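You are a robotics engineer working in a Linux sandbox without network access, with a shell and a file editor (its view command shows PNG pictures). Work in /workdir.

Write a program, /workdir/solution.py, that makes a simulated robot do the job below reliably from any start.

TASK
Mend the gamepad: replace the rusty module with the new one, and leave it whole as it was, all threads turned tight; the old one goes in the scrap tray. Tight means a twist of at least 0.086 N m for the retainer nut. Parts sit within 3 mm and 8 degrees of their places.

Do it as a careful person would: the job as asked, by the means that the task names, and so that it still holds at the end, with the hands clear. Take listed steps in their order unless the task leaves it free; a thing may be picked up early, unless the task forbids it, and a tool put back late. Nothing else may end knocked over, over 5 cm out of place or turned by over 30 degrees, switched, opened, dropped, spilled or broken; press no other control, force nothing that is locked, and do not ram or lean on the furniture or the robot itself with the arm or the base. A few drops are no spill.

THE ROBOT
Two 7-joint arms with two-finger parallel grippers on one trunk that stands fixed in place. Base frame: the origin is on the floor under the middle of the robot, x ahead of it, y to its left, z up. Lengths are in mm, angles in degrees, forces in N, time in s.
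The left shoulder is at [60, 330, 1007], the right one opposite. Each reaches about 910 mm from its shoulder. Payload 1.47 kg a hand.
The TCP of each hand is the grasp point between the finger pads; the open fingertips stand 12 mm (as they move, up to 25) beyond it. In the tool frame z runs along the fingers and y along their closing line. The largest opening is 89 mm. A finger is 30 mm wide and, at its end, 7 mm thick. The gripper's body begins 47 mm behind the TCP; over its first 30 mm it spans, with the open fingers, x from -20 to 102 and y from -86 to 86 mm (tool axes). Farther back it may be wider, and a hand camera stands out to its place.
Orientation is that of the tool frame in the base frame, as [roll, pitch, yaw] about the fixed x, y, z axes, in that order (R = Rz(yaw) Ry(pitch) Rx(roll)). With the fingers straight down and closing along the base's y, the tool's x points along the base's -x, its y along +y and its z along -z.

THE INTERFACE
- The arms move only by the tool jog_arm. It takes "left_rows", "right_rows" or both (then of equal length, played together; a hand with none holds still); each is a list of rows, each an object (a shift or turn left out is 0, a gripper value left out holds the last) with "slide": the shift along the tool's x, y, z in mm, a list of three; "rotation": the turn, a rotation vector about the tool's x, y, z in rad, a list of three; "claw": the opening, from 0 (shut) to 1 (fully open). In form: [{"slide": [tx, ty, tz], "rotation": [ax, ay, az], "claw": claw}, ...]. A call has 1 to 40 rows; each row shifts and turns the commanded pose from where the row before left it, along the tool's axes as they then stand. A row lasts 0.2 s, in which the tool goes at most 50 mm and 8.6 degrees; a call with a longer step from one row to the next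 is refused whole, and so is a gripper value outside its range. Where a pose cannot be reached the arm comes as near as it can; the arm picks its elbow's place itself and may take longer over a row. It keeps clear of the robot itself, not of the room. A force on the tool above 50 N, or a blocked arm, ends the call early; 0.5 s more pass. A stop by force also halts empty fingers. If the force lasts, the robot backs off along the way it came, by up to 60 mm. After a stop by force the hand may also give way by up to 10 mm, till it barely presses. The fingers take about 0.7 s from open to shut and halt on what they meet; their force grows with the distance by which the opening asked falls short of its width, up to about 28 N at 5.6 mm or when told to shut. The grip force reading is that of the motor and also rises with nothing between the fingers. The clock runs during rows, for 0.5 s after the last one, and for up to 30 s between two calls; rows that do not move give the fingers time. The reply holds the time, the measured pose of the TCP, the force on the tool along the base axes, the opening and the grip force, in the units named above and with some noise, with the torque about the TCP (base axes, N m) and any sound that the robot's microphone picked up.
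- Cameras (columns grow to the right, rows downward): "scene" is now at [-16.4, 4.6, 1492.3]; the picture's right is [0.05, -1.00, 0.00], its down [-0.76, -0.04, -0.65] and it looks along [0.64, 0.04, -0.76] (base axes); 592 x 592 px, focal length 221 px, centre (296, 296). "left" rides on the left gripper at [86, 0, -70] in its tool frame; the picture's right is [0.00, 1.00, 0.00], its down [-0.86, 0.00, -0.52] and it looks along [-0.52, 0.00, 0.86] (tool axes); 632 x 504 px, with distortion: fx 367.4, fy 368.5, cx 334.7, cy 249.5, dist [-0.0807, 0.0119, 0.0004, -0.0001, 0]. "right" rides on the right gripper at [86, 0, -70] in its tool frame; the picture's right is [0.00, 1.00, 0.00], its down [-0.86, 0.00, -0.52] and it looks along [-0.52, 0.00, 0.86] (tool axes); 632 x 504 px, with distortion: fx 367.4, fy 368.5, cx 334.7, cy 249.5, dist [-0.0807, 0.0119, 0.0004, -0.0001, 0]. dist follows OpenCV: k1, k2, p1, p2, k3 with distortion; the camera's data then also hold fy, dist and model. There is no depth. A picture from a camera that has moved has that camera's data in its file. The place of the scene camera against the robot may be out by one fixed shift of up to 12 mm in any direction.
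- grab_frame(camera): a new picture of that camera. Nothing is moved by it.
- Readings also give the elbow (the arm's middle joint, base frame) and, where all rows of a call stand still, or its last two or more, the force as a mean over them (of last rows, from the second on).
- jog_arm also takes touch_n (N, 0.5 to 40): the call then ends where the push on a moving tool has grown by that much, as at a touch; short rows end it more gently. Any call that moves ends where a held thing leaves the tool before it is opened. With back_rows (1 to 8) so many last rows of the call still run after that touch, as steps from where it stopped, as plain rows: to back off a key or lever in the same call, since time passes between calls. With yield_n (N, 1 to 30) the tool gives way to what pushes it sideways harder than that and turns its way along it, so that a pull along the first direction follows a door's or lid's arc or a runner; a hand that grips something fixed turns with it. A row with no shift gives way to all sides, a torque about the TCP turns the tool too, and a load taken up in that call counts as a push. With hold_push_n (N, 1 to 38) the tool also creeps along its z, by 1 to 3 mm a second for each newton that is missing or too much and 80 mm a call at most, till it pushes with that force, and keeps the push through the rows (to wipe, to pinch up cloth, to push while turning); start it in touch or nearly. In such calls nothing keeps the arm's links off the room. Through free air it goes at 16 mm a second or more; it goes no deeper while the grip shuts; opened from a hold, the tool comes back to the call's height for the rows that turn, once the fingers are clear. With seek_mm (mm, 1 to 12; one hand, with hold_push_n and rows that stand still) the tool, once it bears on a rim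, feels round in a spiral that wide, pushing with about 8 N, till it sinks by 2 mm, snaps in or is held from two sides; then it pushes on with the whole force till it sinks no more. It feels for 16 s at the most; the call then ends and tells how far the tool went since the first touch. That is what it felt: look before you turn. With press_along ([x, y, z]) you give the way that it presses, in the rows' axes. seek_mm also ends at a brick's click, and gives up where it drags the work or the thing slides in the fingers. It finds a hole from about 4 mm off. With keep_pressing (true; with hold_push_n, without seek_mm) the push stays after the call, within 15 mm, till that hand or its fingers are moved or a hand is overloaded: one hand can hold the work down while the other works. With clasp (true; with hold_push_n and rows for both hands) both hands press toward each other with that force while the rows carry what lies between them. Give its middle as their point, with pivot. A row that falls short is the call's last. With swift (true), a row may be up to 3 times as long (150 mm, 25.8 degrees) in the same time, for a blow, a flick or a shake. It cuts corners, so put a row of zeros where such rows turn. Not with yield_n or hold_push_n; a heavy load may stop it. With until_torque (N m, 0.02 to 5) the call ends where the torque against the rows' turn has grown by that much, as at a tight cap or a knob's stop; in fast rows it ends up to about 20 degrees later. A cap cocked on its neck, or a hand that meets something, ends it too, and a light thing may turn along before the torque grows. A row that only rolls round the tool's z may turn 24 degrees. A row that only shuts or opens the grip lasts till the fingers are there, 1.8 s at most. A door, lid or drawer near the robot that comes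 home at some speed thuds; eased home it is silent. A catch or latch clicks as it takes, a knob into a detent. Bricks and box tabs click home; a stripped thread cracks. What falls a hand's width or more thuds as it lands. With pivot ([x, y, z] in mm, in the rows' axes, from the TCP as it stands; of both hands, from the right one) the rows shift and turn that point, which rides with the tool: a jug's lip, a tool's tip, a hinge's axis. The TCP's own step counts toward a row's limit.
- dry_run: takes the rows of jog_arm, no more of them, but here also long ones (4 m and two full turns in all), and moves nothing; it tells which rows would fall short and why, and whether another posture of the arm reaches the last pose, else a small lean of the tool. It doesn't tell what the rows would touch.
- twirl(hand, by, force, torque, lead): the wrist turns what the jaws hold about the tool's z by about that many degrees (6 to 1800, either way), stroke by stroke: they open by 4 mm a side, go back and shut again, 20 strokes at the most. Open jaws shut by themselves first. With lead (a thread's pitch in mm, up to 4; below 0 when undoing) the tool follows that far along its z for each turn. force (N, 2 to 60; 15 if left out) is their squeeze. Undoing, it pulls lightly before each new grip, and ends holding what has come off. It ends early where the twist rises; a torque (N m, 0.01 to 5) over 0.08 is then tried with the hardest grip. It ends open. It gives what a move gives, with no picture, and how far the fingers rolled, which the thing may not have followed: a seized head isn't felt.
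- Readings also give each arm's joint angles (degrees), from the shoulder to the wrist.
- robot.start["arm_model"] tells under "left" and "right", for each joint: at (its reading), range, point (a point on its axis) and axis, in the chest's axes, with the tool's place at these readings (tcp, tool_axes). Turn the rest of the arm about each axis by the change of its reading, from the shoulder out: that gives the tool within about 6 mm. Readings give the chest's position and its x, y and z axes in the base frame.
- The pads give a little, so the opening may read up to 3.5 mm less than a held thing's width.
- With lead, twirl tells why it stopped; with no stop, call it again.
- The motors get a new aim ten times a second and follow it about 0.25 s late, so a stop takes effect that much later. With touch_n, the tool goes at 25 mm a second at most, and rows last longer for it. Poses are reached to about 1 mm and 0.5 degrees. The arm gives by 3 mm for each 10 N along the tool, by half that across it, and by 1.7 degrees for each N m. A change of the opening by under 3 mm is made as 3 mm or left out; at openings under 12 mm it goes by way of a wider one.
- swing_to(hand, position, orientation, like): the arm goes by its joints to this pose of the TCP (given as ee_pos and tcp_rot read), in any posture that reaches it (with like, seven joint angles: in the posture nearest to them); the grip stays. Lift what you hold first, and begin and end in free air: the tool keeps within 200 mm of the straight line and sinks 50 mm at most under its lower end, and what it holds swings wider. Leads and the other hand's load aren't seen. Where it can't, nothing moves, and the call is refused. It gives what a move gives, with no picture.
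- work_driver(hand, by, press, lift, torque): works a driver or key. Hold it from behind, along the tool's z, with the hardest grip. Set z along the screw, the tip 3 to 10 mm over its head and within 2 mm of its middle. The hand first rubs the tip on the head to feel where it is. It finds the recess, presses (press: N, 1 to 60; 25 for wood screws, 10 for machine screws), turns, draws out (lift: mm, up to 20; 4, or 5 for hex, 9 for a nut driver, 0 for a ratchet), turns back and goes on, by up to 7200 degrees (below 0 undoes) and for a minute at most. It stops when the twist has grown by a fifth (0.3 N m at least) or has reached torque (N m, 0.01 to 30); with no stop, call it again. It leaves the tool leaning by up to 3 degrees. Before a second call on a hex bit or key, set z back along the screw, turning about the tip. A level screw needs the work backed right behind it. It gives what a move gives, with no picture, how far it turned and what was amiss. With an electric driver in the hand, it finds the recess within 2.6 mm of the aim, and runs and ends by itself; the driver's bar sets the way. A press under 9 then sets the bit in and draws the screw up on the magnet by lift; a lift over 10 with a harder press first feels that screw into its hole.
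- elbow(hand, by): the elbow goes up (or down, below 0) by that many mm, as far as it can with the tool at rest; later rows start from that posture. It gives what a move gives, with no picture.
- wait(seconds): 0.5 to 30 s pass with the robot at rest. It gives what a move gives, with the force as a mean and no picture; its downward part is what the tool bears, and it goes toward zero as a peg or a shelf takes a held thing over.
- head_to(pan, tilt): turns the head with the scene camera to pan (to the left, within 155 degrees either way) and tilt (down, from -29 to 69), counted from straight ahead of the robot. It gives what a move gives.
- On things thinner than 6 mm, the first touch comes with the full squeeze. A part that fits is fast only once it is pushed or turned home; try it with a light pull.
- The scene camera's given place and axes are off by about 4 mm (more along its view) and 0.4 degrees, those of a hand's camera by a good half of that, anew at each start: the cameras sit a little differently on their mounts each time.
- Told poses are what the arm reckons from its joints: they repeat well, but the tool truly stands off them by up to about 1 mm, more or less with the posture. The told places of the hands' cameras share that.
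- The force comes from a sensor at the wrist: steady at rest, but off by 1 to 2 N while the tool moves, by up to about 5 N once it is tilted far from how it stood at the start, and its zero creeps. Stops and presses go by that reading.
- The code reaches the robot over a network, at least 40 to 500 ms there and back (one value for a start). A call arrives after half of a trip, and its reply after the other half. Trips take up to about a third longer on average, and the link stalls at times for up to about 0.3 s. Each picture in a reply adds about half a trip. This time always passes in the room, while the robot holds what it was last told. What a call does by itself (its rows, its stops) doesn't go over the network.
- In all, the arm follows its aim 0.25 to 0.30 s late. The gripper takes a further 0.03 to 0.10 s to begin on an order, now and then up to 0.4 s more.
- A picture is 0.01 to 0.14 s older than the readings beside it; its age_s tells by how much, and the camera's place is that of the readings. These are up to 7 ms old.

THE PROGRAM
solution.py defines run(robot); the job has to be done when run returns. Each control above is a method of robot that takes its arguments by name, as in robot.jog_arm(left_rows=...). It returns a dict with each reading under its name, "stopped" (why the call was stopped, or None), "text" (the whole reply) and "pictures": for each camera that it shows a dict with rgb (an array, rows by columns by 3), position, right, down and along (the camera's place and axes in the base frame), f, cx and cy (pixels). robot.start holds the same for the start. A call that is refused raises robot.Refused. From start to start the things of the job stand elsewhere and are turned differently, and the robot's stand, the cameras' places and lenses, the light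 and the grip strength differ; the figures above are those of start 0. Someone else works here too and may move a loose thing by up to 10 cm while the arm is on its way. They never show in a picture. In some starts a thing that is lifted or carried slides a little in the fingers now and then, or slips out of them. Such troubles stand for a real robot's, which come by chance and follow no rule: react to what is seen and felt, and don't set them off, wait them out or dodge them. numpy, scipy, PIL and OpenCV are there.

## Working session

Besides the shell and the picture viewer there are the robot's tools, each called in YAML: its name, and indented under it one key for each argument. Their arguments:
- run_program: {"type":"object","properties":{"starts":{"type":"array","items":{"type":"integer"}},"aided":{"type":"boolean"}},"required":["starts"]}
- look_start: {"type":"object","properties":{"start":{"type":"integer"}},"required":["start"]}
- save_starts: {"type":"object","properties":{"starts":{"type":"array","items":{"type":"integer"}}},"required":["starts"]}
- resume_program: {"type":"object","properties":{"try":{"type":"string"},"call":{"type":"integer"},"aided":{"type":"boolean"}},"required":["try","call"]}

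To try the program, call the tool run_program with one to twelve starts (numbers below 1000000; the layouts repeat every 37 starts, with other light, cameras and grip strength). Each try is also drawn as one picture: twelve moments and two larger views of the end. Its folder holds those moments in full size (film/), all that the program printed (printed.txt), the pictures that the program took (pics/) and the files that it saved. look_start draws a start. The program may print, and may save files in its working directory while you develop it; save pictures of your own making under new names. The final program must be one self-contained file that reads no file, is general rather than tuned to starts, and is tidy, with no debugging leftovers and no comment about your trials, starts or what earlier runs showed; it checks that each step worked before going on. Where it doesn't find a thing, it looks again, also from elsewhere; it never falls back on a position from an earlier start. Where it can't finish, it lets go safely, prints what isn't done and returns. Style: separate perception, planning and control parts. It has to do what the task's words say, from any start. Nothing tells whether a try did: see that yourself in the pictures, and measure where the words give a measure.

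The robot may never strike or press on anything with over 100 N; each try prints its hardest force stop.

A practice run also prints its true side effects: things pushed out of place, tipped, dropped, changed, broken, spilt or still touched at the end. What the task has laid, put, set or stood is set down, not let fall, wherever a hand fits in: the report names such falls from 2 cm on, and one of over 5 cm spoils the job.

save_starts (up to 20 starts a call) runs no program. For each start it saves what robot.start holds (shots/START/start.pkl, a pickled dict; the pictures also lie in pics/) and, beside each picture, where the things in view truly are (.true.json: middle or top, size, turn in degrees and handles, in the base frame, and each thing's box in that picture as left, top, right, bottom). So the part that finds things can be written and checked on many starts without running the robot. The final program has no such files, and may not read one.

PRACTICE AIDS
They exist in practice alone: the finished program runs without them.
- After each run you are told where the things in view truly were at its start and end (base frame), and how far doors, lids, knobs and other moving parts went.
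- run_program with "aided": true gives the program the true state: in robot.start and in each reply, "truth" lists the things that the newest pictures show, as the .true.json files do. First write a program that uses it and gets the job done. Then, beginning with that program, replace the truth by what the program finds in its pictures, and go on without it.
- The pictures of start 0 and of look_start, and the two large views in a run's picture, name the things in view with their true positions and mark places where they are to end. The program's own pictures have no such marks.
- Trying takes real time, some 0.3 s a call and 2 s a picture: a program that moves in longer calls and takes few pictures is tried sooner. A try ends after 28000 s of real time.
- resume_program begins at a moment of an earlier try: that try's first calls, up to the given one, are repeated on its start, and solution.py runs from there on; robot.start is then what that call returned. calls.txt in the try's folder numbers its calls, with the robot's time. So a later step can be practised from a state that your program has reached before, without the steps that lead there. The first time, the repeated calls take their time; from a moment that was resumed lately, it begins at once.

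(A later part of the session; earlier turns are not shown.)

```bash
cd /workdir && cat src/d_plan.py
```

```text
# ======================================================================================
# Planning
# ======================================================================================

WIDEST, HOVER = 89.0, 50.0
DOWN = np.diag([-1.0, 1.0, -1.0])
CAMERA = frame((86, 0, -70), spin('y', -31.2) @ spin('z', 90))

# A way to take a thing: the hand's pose in the thing's axes, its opening before, and the width it then reads.
Grip = namedtuple('Grip', 'pose opening width')


def hand_axes(side, tilt=0.0, roll=0.0):
    """Axes of a hand whose wrist leans to the bearing `side`; without roll its camera is there too."""
    return spin('z', side + 180) @ spin('y', -tilt) @ DOWN @ spin('z', roll)


def upright(x, y, z, look):
    """A hand that points straight down, with its camera looking towards the bearing `look`."""
    return frame((x, y, z), hand_axes(look + 180))


def leaning(point, side, tilt, roll=0.0, opening=0.0):
    """A leaning hand whose fingertips are lowest at the point."""
    axes = hand_axes(side, tilt, roll)
    corners = np.c_[box(15.5, opening / 2 + 6.5), np.full(4, fingertip(opening))] @ axes.T
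    return frame(point - corners[corners[:, 2] < corners[:, 2].min() + 0.3].mean(0), axes)


GRIPS = {'left cap': Grip(upright(0, 0, 31.5, 320), 30, 18.9), 'right cap': Grip(upright(0, 0, 31.5, 218), 30, 18.9),
         'cross': Grip(upright(0, 0, 27.5, 315), 32, 21),
         'shell': Grip(leaning((6, 18, 5.6), 0, 27, 180, 58.5), 72, 58.5),
         'nut': Grip(upright(0, 0, 27.5, 180), 24, 16), 'bar': Grip(upright(0, 0, 26.2, 180), 28, 18),
         'module': Grip(upright(0, 0, 31, 180), 29, 20)}

# Where the left hand bears on the pad while a part is pulled; for the shell it bears on a stick.
ON_SHELL = leaning((0, -6, 46), 270, 58, -90)
HOLDS = {'left cap': ON_SHELL, 'right cap': ON_SHELL, 'cross': ON_SHELL,
         'shell': frame((-30, 9, 54), hand_axes(232, 75, 180)) @ frame((15.5, 0, -17)),
         'left module': leaning((-65, -24, 12.2), 260, 45, -90), 'right module': leaning((65, -24, 12.2), 280, 45, -90)}


def grip_for(name):
    return GRIPS.get(name) or GRIPS[kind(name)]


def thumb_for(seat):
    """The shut hand on top of a part, to press it home."""
    if seat == 'shell':
        return Grip(upright(0, 9, 32 + fingertip(0), 180), 0, 0)
    top = KINDS[kind(seat)][0].corners[:, 2].max()
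    return Grip(frame((top + fingertip(0)) * UP, grip_for(seat).pose[:3, :3]), 0, 0)


def stances(seats):
    """Every (side, pose in the pad's axes, opening) that a hand takes up to work at these seats."""
    for seat in seats:
        if seat in HOLDS:
            yield 'left', HOLDS[seat], 0
        yield 'right', SEATS[seat] @ grip_for(seat).pose, grip_for(seat).opening
        if seat == 'nut':
            for look in (240, 300, 360):
                yield 'right', SEATS[seat] @ upright(0, 0, 28, look), 24


def wrist_roll(pose, shoulder):
    """Roll of the hand from 0 to 360; the wrist's stop lies where the camera faces the shoulder."""
    return -bearing(carry(inverse(pose), shoulder)) % 360


def slack(pose, shoulder):
    """How much farther the arm could stretch than it has to for this pose."""
    x, y, z = carry(inverse(pose), shoulder)
    return 640 - np.hypot(np.hypot(x, y) - 76, z + 247)


def glide(start, goal, roll, stride):
    """Poses along a straight line, with about that much roll on the way; also the exact roll."""
    turn = start[:3, :3].T @ goal[:3, :3]
    axis = np.cross(UP, turn[:, 2])
    tilt = np.arctan2(length(axis), turn[2, 2])
    swing = axis / (length(axis) + 1e-12) * tilt
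    twist = roll + wrap(yaw_of(Rotation.from_rotvec(-swing).as_matrix() @ turn) - roll)
    shift = goal[:3, 3] - start[:3, 3]
    count = int(np.ceil(max(length(shift) / stride, np.hypot(np.degrees(tilt), twist) / 8.4, 1)))
    shares = np.arange(1, count + 1) / count
    return [frame(start[:3, 3] + share * shift,
                  start[:3, :3] @ Rotation.from_rotvec(share * swing).as_matrix() @ spin('z', share * twist))
            for share in shares], twist


def path(start, joint, shoulder, goals, stride):
    """Poses through the goals, a row apart, rolling the way that the last joint allows."""
    poses = [start]
    for goal in goals:
        roll = joint + 175 + wrap(wrist_roll(poses[-1], shoulder) - joint - 175)
        ahead = wrist_roll(goal, shoulder) - roll
        if abs(joint + wrap(ahead)) < 165:
            ahead = wrap(ahead)
        legs, twist = glide(poses[-1], goal, ahead, stride)
        poses += legs + legs[-1:]
        joint += twist
    return poses


class Space:
    """The heights that a hand and its load have to clear."""

    def __init__(self, scene, but=(), cloud=np.empty((0, 3)), margin=10, floor=0):
        heights = np.zeros(CELLS, np.float32)
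        solids = [carry(pose, np.vstack(solid[:2])) for shape, pose in scene.things(*but) for solid in shape.solids]
        for points in sorted(solids, key=lambda points: points[:, 2].max()):
            outline = cv2.convexHull(np.c_[cells(points)[::-1]].astype(np.int32))
            cv2.fillConvexPoly(heights, outline, points[:, 2].max() - scene.top + 5 + margin / 2)
        np.maximum.at(heights, cells(cloud), cloud[:, 2] - scene.top + 15)
        self.heights = scene.top + np.maximum(floor, grown(np.maximum(heights, grown(scene.heights, 12)), margin))

    def clears(self, points):
        return bool((points[:, 2] > self.heights[cells(points)] - 4).all())

    def route(self, start, goal, swept):
        """Up, across as low as is clear, and down; `swept` gives clouds of points for a way across."""
        for height in np.arange(min(start[2, 3], goal[2, 3]), 1200, 15):
            rise, fall = (moved(pose, max(0.0, height - pose[2, 3]) * UP) for pose in (start, goal))
            if all(map(self.clears, swept(rise, fall))):
                return [rise] * int(height > start[2, 3] + 1) + [fall] * int(height > goal[2, 3] + 1) + [goal]
        raise Trouble('no clear way was found')


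class Planner:
    """Chooses grips and places, and keeps free the room that later steps need."""

    MARGINS = (13, 9, 5)

    def __init__(self, scene, shoulders):
        self.scene, self.shoulders, self.claims = scene, shoulders, {}

    def suits(self, pose, opening, space, side='right', spare=15):
        """Whether a hand can stand at the pose and come down to it."""
        shoulder = self.shoulders[side]
        return (spare < min(slack(pose, shoulder), slack(moved(pose, 70 * UP), shoulder)) < 380
                and abs(wrist_roll(pose, shoulder) - 180) < 150 and space.clears(arm_points(pose, opening, shoulder)))

    def workable(self, pad, seats, space, spare=8):
        return all(self.suits(pad @ pose, opening, space, side, spare) for side, pose, opening in stances(seats))

    def places(self, name, rests, margin, price, claims=()):
        """Poses for a thing on free bench, cheapest first; `rests` lists (cost, pose over the origin)."""
        scene, shape = self.scene, self.scene.shape(name)
        inland = CELL * ndimage.distance_transform_edt(scene.extent)
        free = scene.bare & (inland > 14) & (Space(scene, [name], margin=0).heights < scene.top + 1)
        height = carry(rests[0][1], shape.corners)[:, 2].max()
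        for cloud in claims:
            free[cells(cloud[cloud[:, 2] < scene.top + height + 15])] = False
        room = CELL * ndimage.distance_transform_edt(free)
        spots = np.argwhere(room[::3, ::3] > margin) * 3 * CELL + CORNER
        found = []
        for cost, rest in rests:
            outline = carry(rest, shape.points[::1 + len(shape.points) // 150])[:, :2]
            fitting = spots[room[cells(spots[:, None] + outline)].min(1) > margin]
            risks = 3 * np.maximum(0, 60 - inland[cells(fitting[:, None] + outline)].min(1))
            found += [(cost + risk + price(spot), spot, rest) for spot, risk in zip(fitting, risks)]
        return (moved(rest, (*spot, scene.top)) for _, spot, rest in sorted(found, key=lambda place: place[0]))

    def work_pose(self, seats, but=()):
        """A place and turn of the pad where both hands can get at it, with its front to the robot."""
        now = self.scene.pose('pad')
        facing = wrap(bearing(-now[:2, 3]) - 270)
        rests = [(3 * abs(turn), flat(0, 0, 0, facing + turn)) for turn in range(-20, 51, 10)]

        def price(spot):
            return 0.3 * length(spot - now[:2, 3]) + abs(length(spot - self.shoulders['right'][:2]) - 560)

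        for margin in self.MARGINS:
            space = Space(self.scene, ['pad', *but], margin=margin)
            for pose in self.places('pad', rests, margin + 5, price):
                if self.workable(pose, seats, space, 8 + margin):
                    return pose
        raise Trouble('there is no room to work on the pad')

    def claim_work(self, pad):
        hands = [carry(pad @ pose, hand_points(opening)) for _, pose, opening in stances(SEATS)]
        self.claims['pad'] = np.vstack(hands + [carry(pad, BODY.points)])

    def claim(self, name, pose):
        """Keep a part's place free, and the room for the hand that will come back for it."""
        grip = grip_for(name)
        self.claims[name] = np.vstack([carry(pose @ grip.pose, hand_points(grip.opening)),
                                       carry(pose, KINDS[kind(name)][0].points)])

    def parking(self, name, grip, next_grips, rest=np.eye(4), cloud=np.empty((0, 3))):
        """A free place near the pad where this grip can set the thing down, and one of the next can take it."""
        pad, shoulder = self.scene.pose('pad')[:2, 3], self.shoulders['right'][:2]
        yaw = bearing(self.scene.pose(name)[:3, :3] @ rest[0, :3])
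        rests = [(0.5 * abs(turn), flat(0, 0, 0, yaw + turn) @ rest) for turn in range(-180, 180, 20)]
        claims = [points for owner, points in self.claims.items() if owner != name] + [cloud * (1, 1, 0)]

        def price(spot):
            return length(spot - pad) + abs(length(spot - shoulder) - (740 if name == 'shell' else 540))

        for margin in self.MARGINS:
            space = Space(self.scene, [name], np.vstack([cloud + 22 * heading(turn) for turn in (0, 120, 240)]), margin)
            for pose in self.places(name, rests, margin + 5, price, claims):
                if all(any(self.suits(pose @ one.pose, one.opening, space) for one in grips)
                       for grips in ([grip], next_grips)):
                    return pose
        raise Trouble(f'there is no room to set the {name} down')

    def choose(self, name, grips, hand):
        """The grip that suits with least lean and least roll from where the hand is, or None."""
        pose, shoulder = self.scene.pose(name), self.shoulders['right']

        def cost(grip):
            goal = pose @ grip.pose
            roll = abs(wrist_roll(goal, shoulder) - wrist_roll(hand, shoulder))
            return np.degrees(np.arccos(min(1, -goal[2, 2]))) + 0.1 * roll + 2 * grip.width - 50 * (grip is grips[0])

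        for margin in self.MARGINS:
            space = Space(self.scene, [name], margin=margin)
            for grip in sorted(grips, key=cost):
                if self.suits(pose @ grip.pose, grip.opening, space):
                    return grip
        return None

    def drop_point(self, grip):
        """A pose for the old module on the floor of the tray, leaning no more than the reach asks for."""
        tray, shoulder = self.scene.pose('tray'), self.shoulders['right']
        space = Space(self.scene, ['tray', 'old module'])
        for tilt in (0, 8, 16, 24):
            for x, turn in ((x, turn) for x in (0, -14, 14) for turn in (90, 270, 0, 180)):
                lean = Rotation.from_rotvec(np.radians(tilt) * heading(bearing(shoulder - tray[:3, 3]) + 90))
                pose = tray @ flat(x, 0, 4 + tilt / 4, turn)
                pose[:3, :3] = lean.as_matrix() @ pose[:3, :3]
                if self.suits(pose @ grip.pose, grip.opening, space):
                    return pose
        raise Trouble('the tray is out of reach')


def turns(name):
    """The turns about its upright that leave a thing looking the same."""
    return [flat(0, 0, 0, turn) for turn in range(0, 360, KINDS[kind(name)][2] or 30)]


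def standing_grips(name, height=0.0):
    """Grips on a thing that stands on the bench, the usual one first."""
    if name in ('pad', 'shell'):
        usual = grip_for('shell')
        poses = [usual.pose, leaning((-6, 18, 5.6), 180, 27, 180, 58.5), upright(0, 18, 36, 0), upright(0, 18, 36, 180)]
        return [usual._replace(pose=moved(pose, height * UP)) for pose in poses]
    return [grip_for(name)._replace(pose=turn @ grip_for(name).pose) for turn in turns(name)]


def low_grips():
    """Grips on a lying module, across or along its stick, with the hand leaning or not."""
    return [Grip(inverse(ON_ITS_SIDE) @ leaning((x, 0, 1.5), side, tilt, roll, width), width + 12, width)
            for side, width, x in ((0, 20, 0), (180, 20, 0), (90, 40, 13), (270, 40, 13))
            for tilt, roll in ((0, 0), (20, 0), (20, 180), (35, 0), (35, 180), (45, 180), (55, 180))]


def tipping_grips():
    """Grips on a lying module that still clear the bench once it has been tipped upright."""
    return [Grip(inverse(ON_ITS_SIDE) @ leaning((x, 0, 1.5), 0, tilt, roll, 20), 32, 20)
            for x, tilt, roll in ((9, 55, 180), (16.5, 35, 0))]
```

```bash
cd /workdir && cat src/c_see.py
```

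```text
# ======================================================================================
# Perception
# ======================================================================================

COLOURS = np.array([paint[0] for paint in PAINTS.values()], float)
SPREADS = [swing ** 2 * np.outer(colour, colour) + glare ** 2 + 60 * np.eye(3)
           for colour, swing, glare in PAINTS.values()]


def edge_filters():
    """For each pair of paints, the mix of colour channels that tells them apart best."""
    mixes, clear = np.zeros((len(COLOURS),) * 2 + (3,)), np.zeros((len(COLOURS),) * 2, bool)
    for a, b in np.ndindex(clear.shape):
        if a != b and PAINT['unsure'] not in (a, b):
            mix = np.linalg.solve(SPREADS[a] + SPREADS[b], COLOURS[a] - COLOURS[b])
            contrast = mix @ (COLOURS[a] - COLOURS[b])
            mixes[a, b], clear[a, b] = mix / contrast, contrast > 3
    return mixes, clear


MIXES, CLEAR = edge_filters()


class View:
    """One picture with its camera; `hands` and `around` list (shape, pose) of what else it shows."""

    def __init__(self, picture, hands=(), gain=1.0):
        self.rgb = np.asarray(picture['rgb'], np.float32) * np.float32(gain)
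        axes = np.c_[picture['right'], picture['down'], picture['along']]
        self.told = frame(picture['position'], Rotation.from_matrix(axes).as_matrix())
        self.pose = self.told
        self.lens = np.array([[picture['f'], 0, picture['cx']],
                              [0, picture.get('fy', picture['f']), picture['cy']], [0, 0, 1.0]])
        self.warp = np.array(picture.get('dist', np.zeros(5)), float)
        self.hands, self.around = list(hands), list(hands)

    def mount(self, error):
        """Apply the camera's mounting error: a shift and a turn in its own axes."""
        self.pose = self.told @ frame(error[:3], Rotation.from_rotvec(np.radians(error[3:])).as_matrix())
        return self

    @property
    def eye(self):
        return self.pose[:3, 3]

    def project(self, points):
        local = (np.asarray(points, float) - self.eye) @ self.pose[:3, :3]
        x, y = (np.clip(local[..., k] / np.maximum(local[..., 2], 1e-3), -2, 2) for k in (0, 1))
        k1, k2, p1, p2, k3 = self.warp
        r = x * x + y * y
        gain = 1 + r * (k1 + r * (k2 + r * k3))
        bent = np.stack([x * gain + 2 * p1 * x * y + p2 * (r + 2 * x * x),
                         y * gain + 2 * p2 * x * y + p1 * (r + 2 * y * y)], -1)
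        return bent * np.diag(self.lens)[:2] + self.lens[:2, 2]

    def rays(self, pixels):
        plane = cv2.undistortPoints(np.asarray(pixels, float).reshape(-1, 1, 2), self.lens, self.warp)
        rays = np.c_[plane.reshape(-1, 2), np.ones(len(plane))] @ self.pose[:3, :3].T
        return rays / np.linalg.norm(rays, axis=1, keepdims=True)

    def holds(self, pixels, margin=4):
        size = np.array(self.rgb.shape[1::-1])
        return ((pixels > margin) & (pixels < size - 1 - margin)).all(-1)

    def sample(self, pixels, image=None):
        grid = np.asarray(pixels, np.float32).reshape(len(pixels), -1, 2)
        values = cv2.remap(self.rgb if image is None else image, grid, None, cv2.INTER_LINEAR,
                           borderMode=cv2.BORDER_REPLICATE)
        return values.reshape(pixels.shape[:-1] + values.shape[2:])

    def cast(self, things, rays):
        depth, paint = np.full(len(rays), np.inf), np.full(len(rays), PAINT['wood'])
        for shape, pose in things:
            own_depth, own_paint = shape.cast(carry(inverse(pose), self.eye), rays @ pose[:3, :3])
            nearer = own_depth < depth
            depth[nearer], paint[nearer] = own_depth[nearer], own_paint[nearer]
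        return depth, paint

    def covered(self, things, margin):
        """Mask of the pixels that the things cover, grown by a margin."""
        mask = np.zeros(self.rgb.shape[:2], np.uint8)
        for shape, pose in things:
            for low, high, _, _ in shape.solids:
                points = carry(pose, np.vstack([low, high]))
                if ((points - self.eye) @ self.pose[:3, 2] > 5).all():
                    cv2.fillConvexPoly(mask, cv2.convexHull(self.project(points).round().astype(np.int32)), 1)
        return cv2.dilate(mask, np.ones((2 * margin + 1,) * 2, np.uint8)) > 0

    def on_level(self, pixels, height):
        rays = self.rays(pixels)
        return self.eye + rays * (height - self.eye[2]) / np.minimum(rays[:, 2:], -0.05)

    def surfaces(self):
        """Masks of bare wood and of paper; the carpet is told from wood by its pile."""
        red, green, blue = np.log(cv2.GaussianBlur(self.rgb, (0, 0), 1.5) + 5).transpose(2, 0, 1)
        shade = np.log(self.rgb.mean(2) + 5)
        ripple = np.abs(cv2.GaussianBlur(shade, (0, 0), 1.3) - cv2.GaussianBlur(shade, (0, 0), 3))
        smooth = cv2.medianBlur(np.clip(ripple * 4000, 0, 255).astype(np.uint8), 15) < 65
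        plain = smooth & (np.abs(red - 2 * green + blue) < 0.22)
        return plain & (red - blue > 0.38) & (red > np.log(55)), (red - blue < 0.25) & (green > np.log(90))

    @cached_property
    def paints(self):
        """The likeliest paint of each pixel."""
        names = [PAINT[name] for name in ('wood', 'teal', 'black', 'grey', 'board', 'steel', 'brass', 'green', 'red')]
        rgb = cv2.GaussianBlur(self.rgb, (0, 0), 0.8)
        costs = [(((rgb - COLOURS[k]) @ np.linalg.inv(SPREADS[k])) * (rgb - COLOURS[k])).sum(2)
                 + np.linalg.slogdet(SPREADS[k])[1] for k in names]
        return np.take(names, np.argmin(costs, 0))


class Edges:
    """The edges that a shape at a pose should show in a view, and where they are really seen."""

    def __init__(self, view, shape, pose, most=900):
        self.view = view
        points, tangents = shape.contour(carry(inverse(pose), view.eye))
        points, tangents = points[::1 + len(points) // most], tangents[::1 + len(points) // most]
        pixels = view.project(carry(pose, points))
        along = view.project(carry(pose, points + 0.2 * tangents)) - pixels
        normals = along[:, ::-1] * (1, -1) / (np.linalg.norm(along, axis=1, keepdims=True) + 1e-9)
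        probes = pixels[:, None] + np.array([-2.2, -0.3, 0.3, 2.2])[:, None] * normals[:, None]
        depth, paint = view.cast(view.around + [(shape, pose)], view.rays(probes))
        depth, paint = depth.reshape(-1, 4), paint.reshape(-1, 4)
        own = np.linalg.norm(carry(pose, points) - view.eye, axis=1)
        keep = (view.holds(pixels) & CLEAR[paint[:, 2], paint[:, 1]]
                & (paint[:, 0] == paint[:, 1]) & (paint[:, 2] == paint[:, 3])
                & (depth[:, 1:3].max(1) > own - 0.6))
        self.points, self.normals = points[keep], normals[keep]
        self.mixes = MIXES[paint[keep, 2], paint[keep, 1]]

    def __len__(self):
        return len(self.points)

    def scores(self, pose, shifts, gap):
        """How well the picture shows these edges with the shape shifted by each of the shifts."""
        pixels = self.view.project(carry(pose, self.points) + shifts[:, None])
        step = self.view.sample(pixels + gap * self.normals) - self.view.sample(pixels - gap * self.normals)
        return (np.clip((step * self.mixes).sum(-1), -0.3, 0.8) * self.view.holds(pixels)).mean(1)

    def seek(self, pose, reach):
        """Look along each normal, `reach` pixels either way, for the best edge."""
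        pixels = self.view.project(carry(pose, self.points))
        offsets = np.arange(-reach - 3, reach + 3.01, 0.5)
        profile = self.view.sample(pixels[:, None] + offsets[:, None] * self.normals[:, None])
        slope = ndimage.gaussian_filter1d((profile * self.mixes[:, None]).sum(-1), 1.8, order=1) * 2
        peak = (slope[:, 1:-1] >= slope[:, :-2]) & (slope[:, 1:-1] > slope[:, 2:])
        merit = peak * np.minimum(slope[:, 1:-1], 0.25) * np.exp(-(offsets[1:-1] / reach) ** 2)
        best, rows = merit.argmax(1) + 1, np.arange(len(pixels))
        before, at, after = (slope[rows, best + k] for k in (-1, 0, 1))
        fine = np.clip(0.25 * (before - after) / np.minimum(before - 2 * at + after, -1e-6), -0.5, 0.5)
        self.found = pixels + (offsets[best] + fine)[:, None] * self.normals
        self.weights = np.clip((at - 0.04) / 0.08, 0, 1) * peak[rows, best - 1]

    def misses(self, pose):
        return ((self.view.project(carry(pose, self.points)) - self.found) * self.normals).sum(1)

    def agreeing(self, pose):
        return (np.abs(self.misses(pose)) < 1.0) & (self.weights > 0.3)


def nudged(pose, change):
    """The pose shifted by x, y, turned about the upright, then raised and tipped, as far as given."""
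    x, y, yaw, z, roll, pitch = np.r_[change, np.zeros(6 - len(change))]
    turn = Rotation.from_rotvec(np.radians([roll, pitch, yaw])).as_matrix()
    return frame(pose[:3, 3] + (x, y, z), turn @ pose[:3, :3])


def refine(views, shape, pose, freedoms=3, reaches=(5, 3, 2)):
    """Fit a shape's edges in the views; gives the pose and the share of its edges that were seen."""
    for reach in reaches:
        sets = [edges for edges in (Edges(view, shape, pose) for view in views) if len(edges)]
        if sum(map(len, sets)) < 12:
            return pose, 0.0
        for edges in sets:
            edges.seek(pose, reach)

        def misses(change):
            trial = nudged(pose, change)
            return np.concatenate([edges.misses(trial) * edges.weights for edges in sets] + [0.05 * change])

        pose = nudged(pose, least_squares(misses, np.zeros(freedoms), loss='cauchy', f_scale=reach / 4).x)
    return pose, float(np.concatenate([edges.agreeing(pose) for edges in sets]).mean())


def sweep(view, shape, pose, span, step):
    """The best-matching pose on a level grid round a guess, with its score."""
    edges = Edges(view, shape, pose, 350)
    if len(edges) < 12:
        return pose, 0.0
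    ticks = np.arange(-np.ceil(span / step), np.ceil(span / step) + 1) * step
    shifts = np.array([(x, y, 0) for x in ticks for y in ticks])
    scores = edges.scores(pose, shifts, max(2.0, 0.7 * step * view.lens[0, 0] / length(pose[:3, 3] - view.eye)))
    return moved(pose, shifts[scores.argmax()]), scores.max()


def candidates(view, shape, rest, paint, symmetry, allowed):
    """Fits (merit, pose, share) of the shape, resting as in `rest`, where the view shows its paint."""
    centre = carry(rest, shape.centre(paint))
    size = view.lens[0, 0] * shape.radius / (view.eye[2] - centre[2])
    mask = (view.paints == PAINT[paint]) & ~view.covered(view.around, 2)
    _, _, stats, pixels = cv2.connectedComponentsWithStats(mask.astype(np.uint8))
    areas, places = stats[:, cv2.CC_STAT_AREA] / size ** 2, view.on_level(np.nan_to_num(pixels), centre[2])
    likely = (areas > (0.02 if paint == 'green' else 0.15)) & (areas < 5) & allowed[cells(places)]
    step = np.clip(shape.radius / 16, 1.5, 5)
    turns = np.arange(0, symmetry or 1, min(15, 700 / shape.radius))
    for blob in [k for k in np.argsort(-areas) if k and likely[k]][:3]:
        pose, score = max((sweep(view, shape, flat(*places[blob], turn) @ moved(rest, -centre), 7 * step, step)
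                           for turn in turns), key=lambda found: found[1])
        if score > 0.2:
            pose, share = refine([view], shape, pose, reaches=(8, 5, 3, 2))
            yield score + share, pose, share


def calibrate(views, shape, pose, mount):
    """Fit the camera's mounting error together with the pose of a shape seen from several sides."""
    for reach in (12, 8, 5, 3, 2):
        sets = [Edges(view.mount(mount), shape, pose, 600) for view in views]
        for edges in sets:
            edges.seek(pose, reach)

        def misses(guess):
            trial = nudged(pose, guess[6:])
            for view in views:
                view.mount(guess[:6])
            return np.concatenate([edges.misses(trial) * edges.weights for edges in sets] + [0.3 * guess[:6]])

        best = least_squares(misses, np.r_[mount, 0, 0, 0], loss='cauchy', f_scale=reach / 4).x
        mount, pose = best[:6], nudged(pose, best[6:])
    for view in views:
        view.mount(mount)
    return mount, pose, min(edges.agreeing(pose).mean() for edges in sets)


CELL, CORNER, CELLS = 4.0, np.array([100.0, -700.0]), (260, 320)
TALL = 280.0


def cells(points):
    """Indices into the maps of the bench."""
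    index = np.clip(((points[..., :2] - CORNER) / CELL + 0.5).astype(int), 0, np.subtract(CELLS, 1))
    return index[..., 0], index[..., 1]


def filled(mask):
    points = cv2.convexHull(cv2.findNonZero(mask.astype(np.uint8)))
    return cv2.fillConvexPoly(np.zeros(mask.shape, np.uint8), points, 1) > 0


def grown(image, radius):
    size = 2 * int(round(radius / CELL)) + 1
    return cv2.dilate(image.astype(np.float32), cv2.getStructuringElement(cv2.MORPH_ELLIPSE, (size, size)))


def map_bench(views, top, things=()):
    """Maps of the bench: its extent, where it is bare, and the height of the leaflets on it."""
    places = np.dstack([np.indices(CELLS).transpose(1, 2, 0) * CELL + CORNER, np.full(CELLS, top)])
    seen, wood, paper = np.zeros((3,) + CELLS)
    for view in views:
        pixels = view.project(places)
        layers = view.sample(pixels, np.dstack([*view.surfaces(), view.covered(view.around, 10)]).astype(np.float32))
        shown = view.holds(pixels) & (layers[..., 2] < 0.5)
        seen, wood, paper = seen + shown, wood + shown * layers[..., 0], paper + shown * layers[..., 1]
    labels, _ = ndimage.label(ndimage.binary_opening(wood > 0.4 * seen, iterations=3))
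    if not labels.any():
        raise Trouble('no bench is in sight')
    extent = labels == 1 + np.bincount(labels.ravel())[1:].argmax()
    for shape, pose in things:
        extent[cells(carry(pose, shape.corners))] = True
    extent = filled(extent)
    bare = extent & ~ndimage.binary_opening((seen > 0) & (wood < 0.5), iterations=1)
    labels, _ = ndimage.label(ndimage.binary_opening(paper > 0.6 * seen, iterations=1) & ~extent)
    beside = np.isin(labels, np.setdiff1d(labels[grown(extent, 30) > 0], 0))
    labels, count = ndimage.label(grown(beside, 20))
    tall = np.zeros(CELLS, bool)
    for label in range(1, count + 1):
        if (beside & (labels == label)).sum() * CELL ** 2 > 3000:
            tall |= filled(beside & (labels == label))
    return extent, bare, np.minimum(TALL, 4 * CELL * ndimage.distance_transform_edt(tall & ~extent))


class Scene:
    """What is believed about the things on the bench, kept up to date from the views."""

    def __init__(self):
        self.top, self.mount, self.gain = 740.0, np.zeros(6), np.ones(3, np.float32)
        self.extent, self.bare, self.heights = np.ones(CELLS, bool), np.ones(CELLS, bool), np.zeros(CELLS)
        self.fitted = {name: KINDS[kind(name)][0] for name in SEATS}
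        self.loose = {}

    def shape(self, name):
        if name == 'pad':
            return assembly(tuple(self.fitted.items()))
        if name == 'new module' and self.lies(name):
            return LYING_MODULE
        return RUSTY_MODULE if name == 'old module' else KINDS[kind(name)][0]

    def pose(self, name):
        return self.loose['pad'] @ SEATS[name] if name in self.fitted else self.loose[name]

    def lies(self, name):
        return name in self.loose and self.loose[name][2, 2] < 0.7

    def things(self, *but):
        return [(self.shape(name), pose) for name, pose in self.loose.items() if name not in but]

    def stage(self, views, *but):
        for view in views:
            view.around = view.hands + self.things(*but)

    def balance(self, views):
        """Take the colour cast and the brightness from the wood of the bench."""
        wood = np.vstack([view.rgb[view.surfaces()[0]] for view in views])
        if len(wood):
            change = (COLOURS[PAINT['wood']] / np.median(wood, 0)).astype(np.float32)
            self.gain = self.gain * change
            for view in views:
                view.rgb *= change

    def chart(self, views):
        self.stage(views)
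        self.extent, self.bare, self.heights = map_bench(views, self.top, self.things())

    def level(self, top):
        self.loose = {name: moved(pose, (top - self.top) * UP) for name, pose in self.loose.items()}
        self.top = top

    def track(self, view, name):
        """Update a thing that is at or near its known place; tells whether the view shows it there."""
        self.stage([view], name)
        shape, known = self.shape(name), self.loose[name]
        freedoms = 3 if self.mount.any() else 4
        pose, share = refine([view], shape, known, freedoms)
        if share < 0.7 or apart(pose, known)[0] > 1.5:
            other = refine([view], shape, sweep(view, shape, known, 14, 1.5)[0], freedoms, (8, 5, 3, 2))
            pose, share = max((pose, share), other, key=lambda found: found[1])
        if not KINDS[kind(name)][2]:
            pose = frame(pose[:3, 3], known[:3, :3])
        return self.accept(name, moved(pose, (known - pose)[2, 3] * UP), share)

    def search(self, views, name):
        """Look for a thing anywhere on the bench in the views."""
        self.stage(views, name)
        shape, paint, symmetry = KINDS[kind(name)]
        if name == 'pad':
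            shape, paint = self.shape(name), paint if 'shell' in self.fitted else 'board'
        rests = [(shape, np.eye(4), symmetry)]
        if kind(name) == 'module':
            rests.append((LYING_MODULE, ON_ITS_SIDE, 360))
        allowed = (grown(self.extent, 40) > 0) & (self.heights < 60)
        found = [fit for shape, rest, symmetry in rests for view in views
                 for fit in candidates(view, shape, moved(rest, self.top * UP), paint, symmetry, allowed)]
        return bool(found) and self.accept(name, *max(found, key=lambda fit: fit[0])[1:])

    def accept(self, name, pose, share):
        if share > (0.3 if name == 'tray' else 0.45):
            self.loose[name] = pose
            return True
        return False
```

```bash
cd /workdir && cat mk.py t/dev.py lg.sh t/ed.py w/ck.py w/r1.py w/p2.py; ls runs | tail -8; ls w t; nproc
```

```text
"""mk.py [run:step] [stop] [extra.py]: dev build"""
import sys,glob,pickle
parts=[open(f).read().rstrip('\n') for f in sorted(glob.glob('/workdir/src/?_*.py'))]
cfg=''
for a in sys.argv[1:]:
    if ':' in a:
        r,k=a.split(':'); d=glob.glob(f'/workdir/runs/{r}*' if '_' not in r else f'/workdir/runs/{r}')[0]; f=f'{d}/ck{k}.pkl'; cfg+=f'RESUME={f!r}\n'; print('resume',d.split('/')[-1],'call',pickle.load(open(f,'rb'))['n'])
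    elif a.isdigit(): cfg+=f'STOP={a}\n'
    else: cfg+=open(a).read()+'\n'
parts.append(open('/workdir/t/dev.py').read().replace('#CONFIG',cfg))
open('/workdir/solution.py','w').write('\n\n\n'.join(parts)+'\n'); compile(open('/workdir/solution.py').read(),'solution.py','exec')
import pickle, time, traceback, sys, os, inspect
RESUME=None; STOP=None
#CONFIG
class Spy:
    def __init__(s,robot,n): s._r=robot; s.n=n; s.start=robot.start; s.Refused=robot.Refused; s.f=open('log.txt','w')
    def log(s,*a): print(*a,file=s.f,flush=True)
    job=None; known={}; rel=None
    def truth(s,r):
        if not r.get('truth') or not s.job or 'right_ee_pos' not in r: return
        load=s.job.load; hand=frame(r['right_ee_pos'],spin('xyz',r['right_tcp_rot']))
        ts=[t for t in r['truth'] if 'centre' in t and t['name']!='leaflet']
        key={'pad':'body','shell':'shell','cap':'cap','cross':'cross','nut':'nut','bar':'bar','module':'module'}[kind(load.name)] if load else None
        if load:
            exp=carry(hand@load.pose,s.job.scene.shape(load.name).middle if load.name!='pad' else BODY.middle)
            c=[t for t in ts if key in t['name']]
            if c:
                t=min(c,key=lambda t:length(t['centre']-exp)); d=(t['centre']-exp)@hand[:3,:3]
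                if s.rel is None or s.rel[0]!=load.name or length(d-s.rel[1])>1.6 or abs(t['tilt']-s.rel[2])>2:
                    s.log('      TRUE load',load.name,'off(tool)',d.round(1),'tilt',t['tilt'],'yaw',t['yaw'],'at',t['centre']); s.rel=(load.name,d,t['tilt'])
        else: s.rel=None
        for t in ts:
            if key and (key in t['name'] or load.name=='pad'): s.known.pop(t['name'],None); continue
            if t['name'] in('module','thumb cap'):
                old=s.known.setdefault(t['name'],[])
                if old and min(length(np.subtract(t['centre'],o)) for o in old)>4: s.log('      TRUE new place',t['name'],t['centre'],t['yaw'],'tilt',t['tilt'])
                old.append(t['centre']); continue
            o=s.known.get(t['name'])
            if o and length(np.subtract(t['centre'],o))>4: s.log('      TRUE moved',t['name'],o,'->',t['centre'],t['yaw'],'tilt',t['tilt'])
            s.known[t['name']]=t['centre']
    def __getattr__(s,name):
        fn=getattr(s._r,name)
        def call(**k):
            who='>'.join([f.function for f in inspect.stack(0)[1:9] if f.function not in('play','follow','run','<lambda>','<listcomp>','<module>','dev_run','_run_code','_run_module_as_main')][:4][::-1])
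            r=fn(**k); s.n+=1; s.last=r
            s.truth(r)
            if name=='grab_frame': s.log(s.n,who,'PIC'); return r
            h='left' if 'left_rows' in k or k.get('hand')=='left' else 'right'
            x=[l for l in r['text'].split('\n') if not l.startswith(('stopped in','left_','right_','t:','chest','head','left joints','right joints','truth'))]
            s.log(s.n,who,h[0].upper(),'t',r['t'],r.get(h+'_ee_pos'),'F',r.get(h+'_wrist_force'),'Mz',r[h+'_moment'][2],'w',r[h+'_width'],('STOP '+r['stopped'][:70]) if r['stopped'] else '',*x,('q '+str([round(q) for q in r[h+'_joint angles']])) if 'travel' in who else '')
            return r
        return call
def dev_run(robot):
    state=pickle.load(open(RESUME,'rb')) if RESUME else None
    spy=Spy(robot,state['n'] if state else 0)
    if state: spy.start={**state['readings'],**robot.start}
    job=Job(spy); first=0; spy.job=job
    if state:
        job.scene.__dict__.update(state['scene']); job.planner.claims=state['claims']; first=state['k']
        job.scene.fitted={n:RUSTY_MODULE if r else KINDS[kind(n)][0] for n,r in state['fitted']}
        job.__dict__.update(state['job']); job.holding=HOLDS[state['holding']] if state['holding'] else None
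    acc=Scene.accept
    def accept(self,name,pose,share):
        old=self.loose.get(name); spy.log('    see',name,pose[:3,3].round(1),round(yaw_of(pose),1),'share',round(share,2),'' if old is None else (pose[:3,3]-old[:3,3]).round(1)); return acc(self,name,pose,share)
    Scene.accept=accept
    globals()['LOG']=spy.log
    steps=job.steps()
    for k in range(first,len(steps) if STOP is None else STOP):
        text,step=steps[k]; spy.log('=====',k,text,'call',spy.n)
        pickle.dump(dict(n=spy.n,k=k,readings={a:b for a,b in job.readings.items() if a!='pictures'},scene={a:b for a,b in job.scene.__dict__.items() if a!='fitted'},
            fitted=[(n,sh is RUSTY_MODULE) for n,sh in job.scene.fitted.items()],claims=job.planner.claims,holding=next((n for n,h in HOLDS.items() if h is job.holding),None),
            job={a:b for a,b in job.__dict__.items() if a not in('robot','readings','worker','holder','scene','planner','load','holding','view')}),open(f'ck{k}.pkl','wb'))
        try: getattr(job,'persist',lambda s:s())(step)
        except Exception as e:
            spy.log(traceback.format_exc()); print('FAILED step',k,text,repr(e)); spy.grab_frame(camera='right'); spy.grab_frame(camera='scene'); return
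    spy.log('mount',job.scene.mount.round(2),'top',job.scene.top)
    k=len(steps) if STOP is None else STOP
    pickle.dump(dict(n=spy.n,k=k,readings={a:b for a,b in job.readings.items() if a!='pictures'},scene={a:b for a,b in job.scene.__dict__.items() if a!='fitted'},
            fitted=[(n,sh is RUSTY_MODULE) for n,sh in job.scene.fitted.items()],claims=job.planner.claims,holding=next((n for n,h in HOLDS.items() if h is job.holding),None),
            job={a:b for a,b in job.__dict__.items() if a not in('robot','readings','worker','holder','scene','planner','load','holding','view')}),open(f'ck{k}.pkl','wb'))
    spy.log('=====',k,'end call',spy.n); print('done to step',k)
run=dev_run
#!/bin/bash
# lg.sh run [from-step] [to-step]
f=$(ls -d /workdir/runs/$1* | head -1)/log.txt
awk -v k="${2:--1}" -v e="${3:-99}" '/^=====/{on=($2>=k && $2<=e)} on' $f | sed -E 's/STOP stopped in row ([0-9]+) \([a-z]+ hand\): the force on the tool changed.*/TOUCH/; s/stopped in row [0-9]+ \([a-z]+ hand\): //; s/^([0-9]+) [a-z_>]*>([a-z_]+>[a-z_]+) /\1 \2 /; s/ t [0-9.]+ / /; s/, / /g; s/([0-9]\.[0-9]{2})[0-9]+/\1/g' | grep -v -e 'PIC$' -e '>settle' -e '^  *File' -e '^  *[~^]' | cut -c1-${W:-150}
def sub(f,a,b,n=1):
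    f='/workdir/'+f
    s=open(f).read(); assert s.count(a)>=1,(f,a); open(f,'w').write(s.replace(a,b) if n==0 else s.replace(a,b,n))
def between(f,a,b,new):
    f='/workdir/'+f
    s=open(f).read(); i=s.index(a); j=s.index(b,i+1) if b else len(s); open(f,'w').write(s[:i]+new+s[j:])
B,C,D,E,F='src/b_shapes.py','src/c_see.py','src/d_plan.py','src/e_move.py','src/f_job.py'
import sys,glob,pickle,numpy as np
src='\n\n'.join(open(f).read() for f in sorted(glob.glob('/workdir/src/?_*.py')))
import types
M=types.ModuleType('solution'); M.__dict__['LOG']=print; exec(compile(src,'src','exec'),M.__dict__)
globals().update({k:v for k,v in M.__dict__.items() if not k.startswith('__')})
class R: pass
def ck(run,k):
    st=pickle.load(open(glob.glob(f'/workdir/runs/{run}*')[0]+f'/ck{k}.pkl','rb'))
    r=R(); r.start=st['readings']; job=Job(r)
    job.scene.__dict__.update(st['scene']); job.planner.claims=st['claims']
    job.scene.fitted={n:RUSTY_MODULE if x else KINDS[kind(n)][0] for n,x in st['fitted']}
    job.__dict__.update(st['job']); return job
from ck import *
job=ck('034_start5',3); w=job.worker
g=job.planner.choose('new module',tipping_grips(),w.pose)
goal=moved(job.scene.pose('new module')@g.pose,50*UP)
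print(w.pose.round(2),goal.round(2),slack(goal,w.shoulder),wrist_roll(goal,w.shoulder),wrist_roll(w.pose,w.shoulder))
w.go=lambda *st,**k: [print(s[:3,3].round(),round(slack(s,w.shoulder))) for s in st]
job.travel(w,goal,32)
from p1 import *
def sim(s):
    global S,Pl,log
    S=synth(s); Pl=Planner(S,SH); log=[]; home=S.loose['pad']; t=time.time()
    wp=Pl.work_pose(SEATS,['new module']); S.loose['pad']=wp; Pl.claim_work(wp)
    gap=lambda T:CELL*ndimage.distance_transform_edt(S.extent)[cells(carry(T,BODY.points))].min(); log.append(f'edge {gap(wp):.0f} sl {[int(min(slack(wp@p,SH[h]) for h,p,o in stances(SEATS) if h==k)) for k in SH]} work {wp[:2,3].round()} {yaw_of(wp):.0f} d{apart(wp,home)[0]:.0f}')
    sp=Pl.parking('shell',GRIPS['shell'],[GRIPS['shell']]); Pl.claim('shell',sp)
    hand=upright(500,-100,900,180); n='new module'
    g=Pl.choose(n,tipping_grips(),hand)
    if not g:
        g=Pl.choose(n,low_grips(),hand)
        if not g: log.append('NOGRIP'); return S,log
        log.append(f'fetch w{g.width} t{np.degrees(np.arccos(-(S.pose(n)@g.pose)[2,2])):.0f}')
        S.loose[n]=Pl.parking(n,g,tipping_grips(),ON_ITS_SIDE); g=Pl.choose(n,tipping_grips(),hand)
    log.append(f'tip{np.degrees(np.arccos(-(S.pose(n)@g.pose)[2,2])):.0f}')
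    S.loose[n]=Pl.parking(n,g,standing_grips(n)); Pl.claim(n,S.loose[n])
    for n in('left cap','right cap','cross','shell','nut','bar'):
        p=Pl.parking(n,grip_for(n),[grip_for(n)]); del S.fitted[n]; S.loose[n]=p; Pl.claim(n,p)
        log.append(f'{length(p[:2,3]-SH["right"][:2]):.0f}')
    d=Pl.drop_point(GRIPS['module']); log.append(f'tray tilt {np.degrees(np.arccos(d[2,2])):.0f}')
    log.append(f'{Pl.workable(wp,SEATS,Space(S,["pad"],margin=5))} {time.time()-t:.1f}s')
    return S,log
def pic():
    im=np.ascontiguousarray(draw(S)); m=np.zeros(CELLS,bool)
    for c in Pl.claims.values(): m[cells(c[c[:,2]<740+48])]=True
    m=cv2.resize(m.astype(np.uint8),None,fx=2,fy=2,interpolation=0)[::-1,::-1][20:,60:-40]>0
    im[m]=(255,0,255); im=np.ascontiguousarray(im[70:430,60:500]); cv2.putText(im,str(s),(5,20),0,.7,(255,255,255),2); return im
ims=[]
for s in map(int,sys.argv[1:]) if len(sys.argv)>1 else range(37):
    try: sim(s); print(s,*log,flush=True)
    except Trouble as e: print(s,*log,'TROUBLE',e,flush=True)
    ims.append(pic())
mont(ims[:12],'/workdir/v/a.png',4)
030_start0
031_start0
032_start0
033_start0
034_start2
034_start3
034_start5
034_start7
t:
dev.py
ed.py
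survey.py
x1.py

w:
ck.py
e1.py
g1.py
g2.py
g3.py
g4.py
geo.py
h0.txt
h1.txt
hands.py
hands2.py
hands3.py
ik.py
m1.py
m2.py
m3.py
maps.pkl
o1.py
o2.py
p1.py
p2.py
r1.py
shell.json
sz.py
zoom.py
2
```

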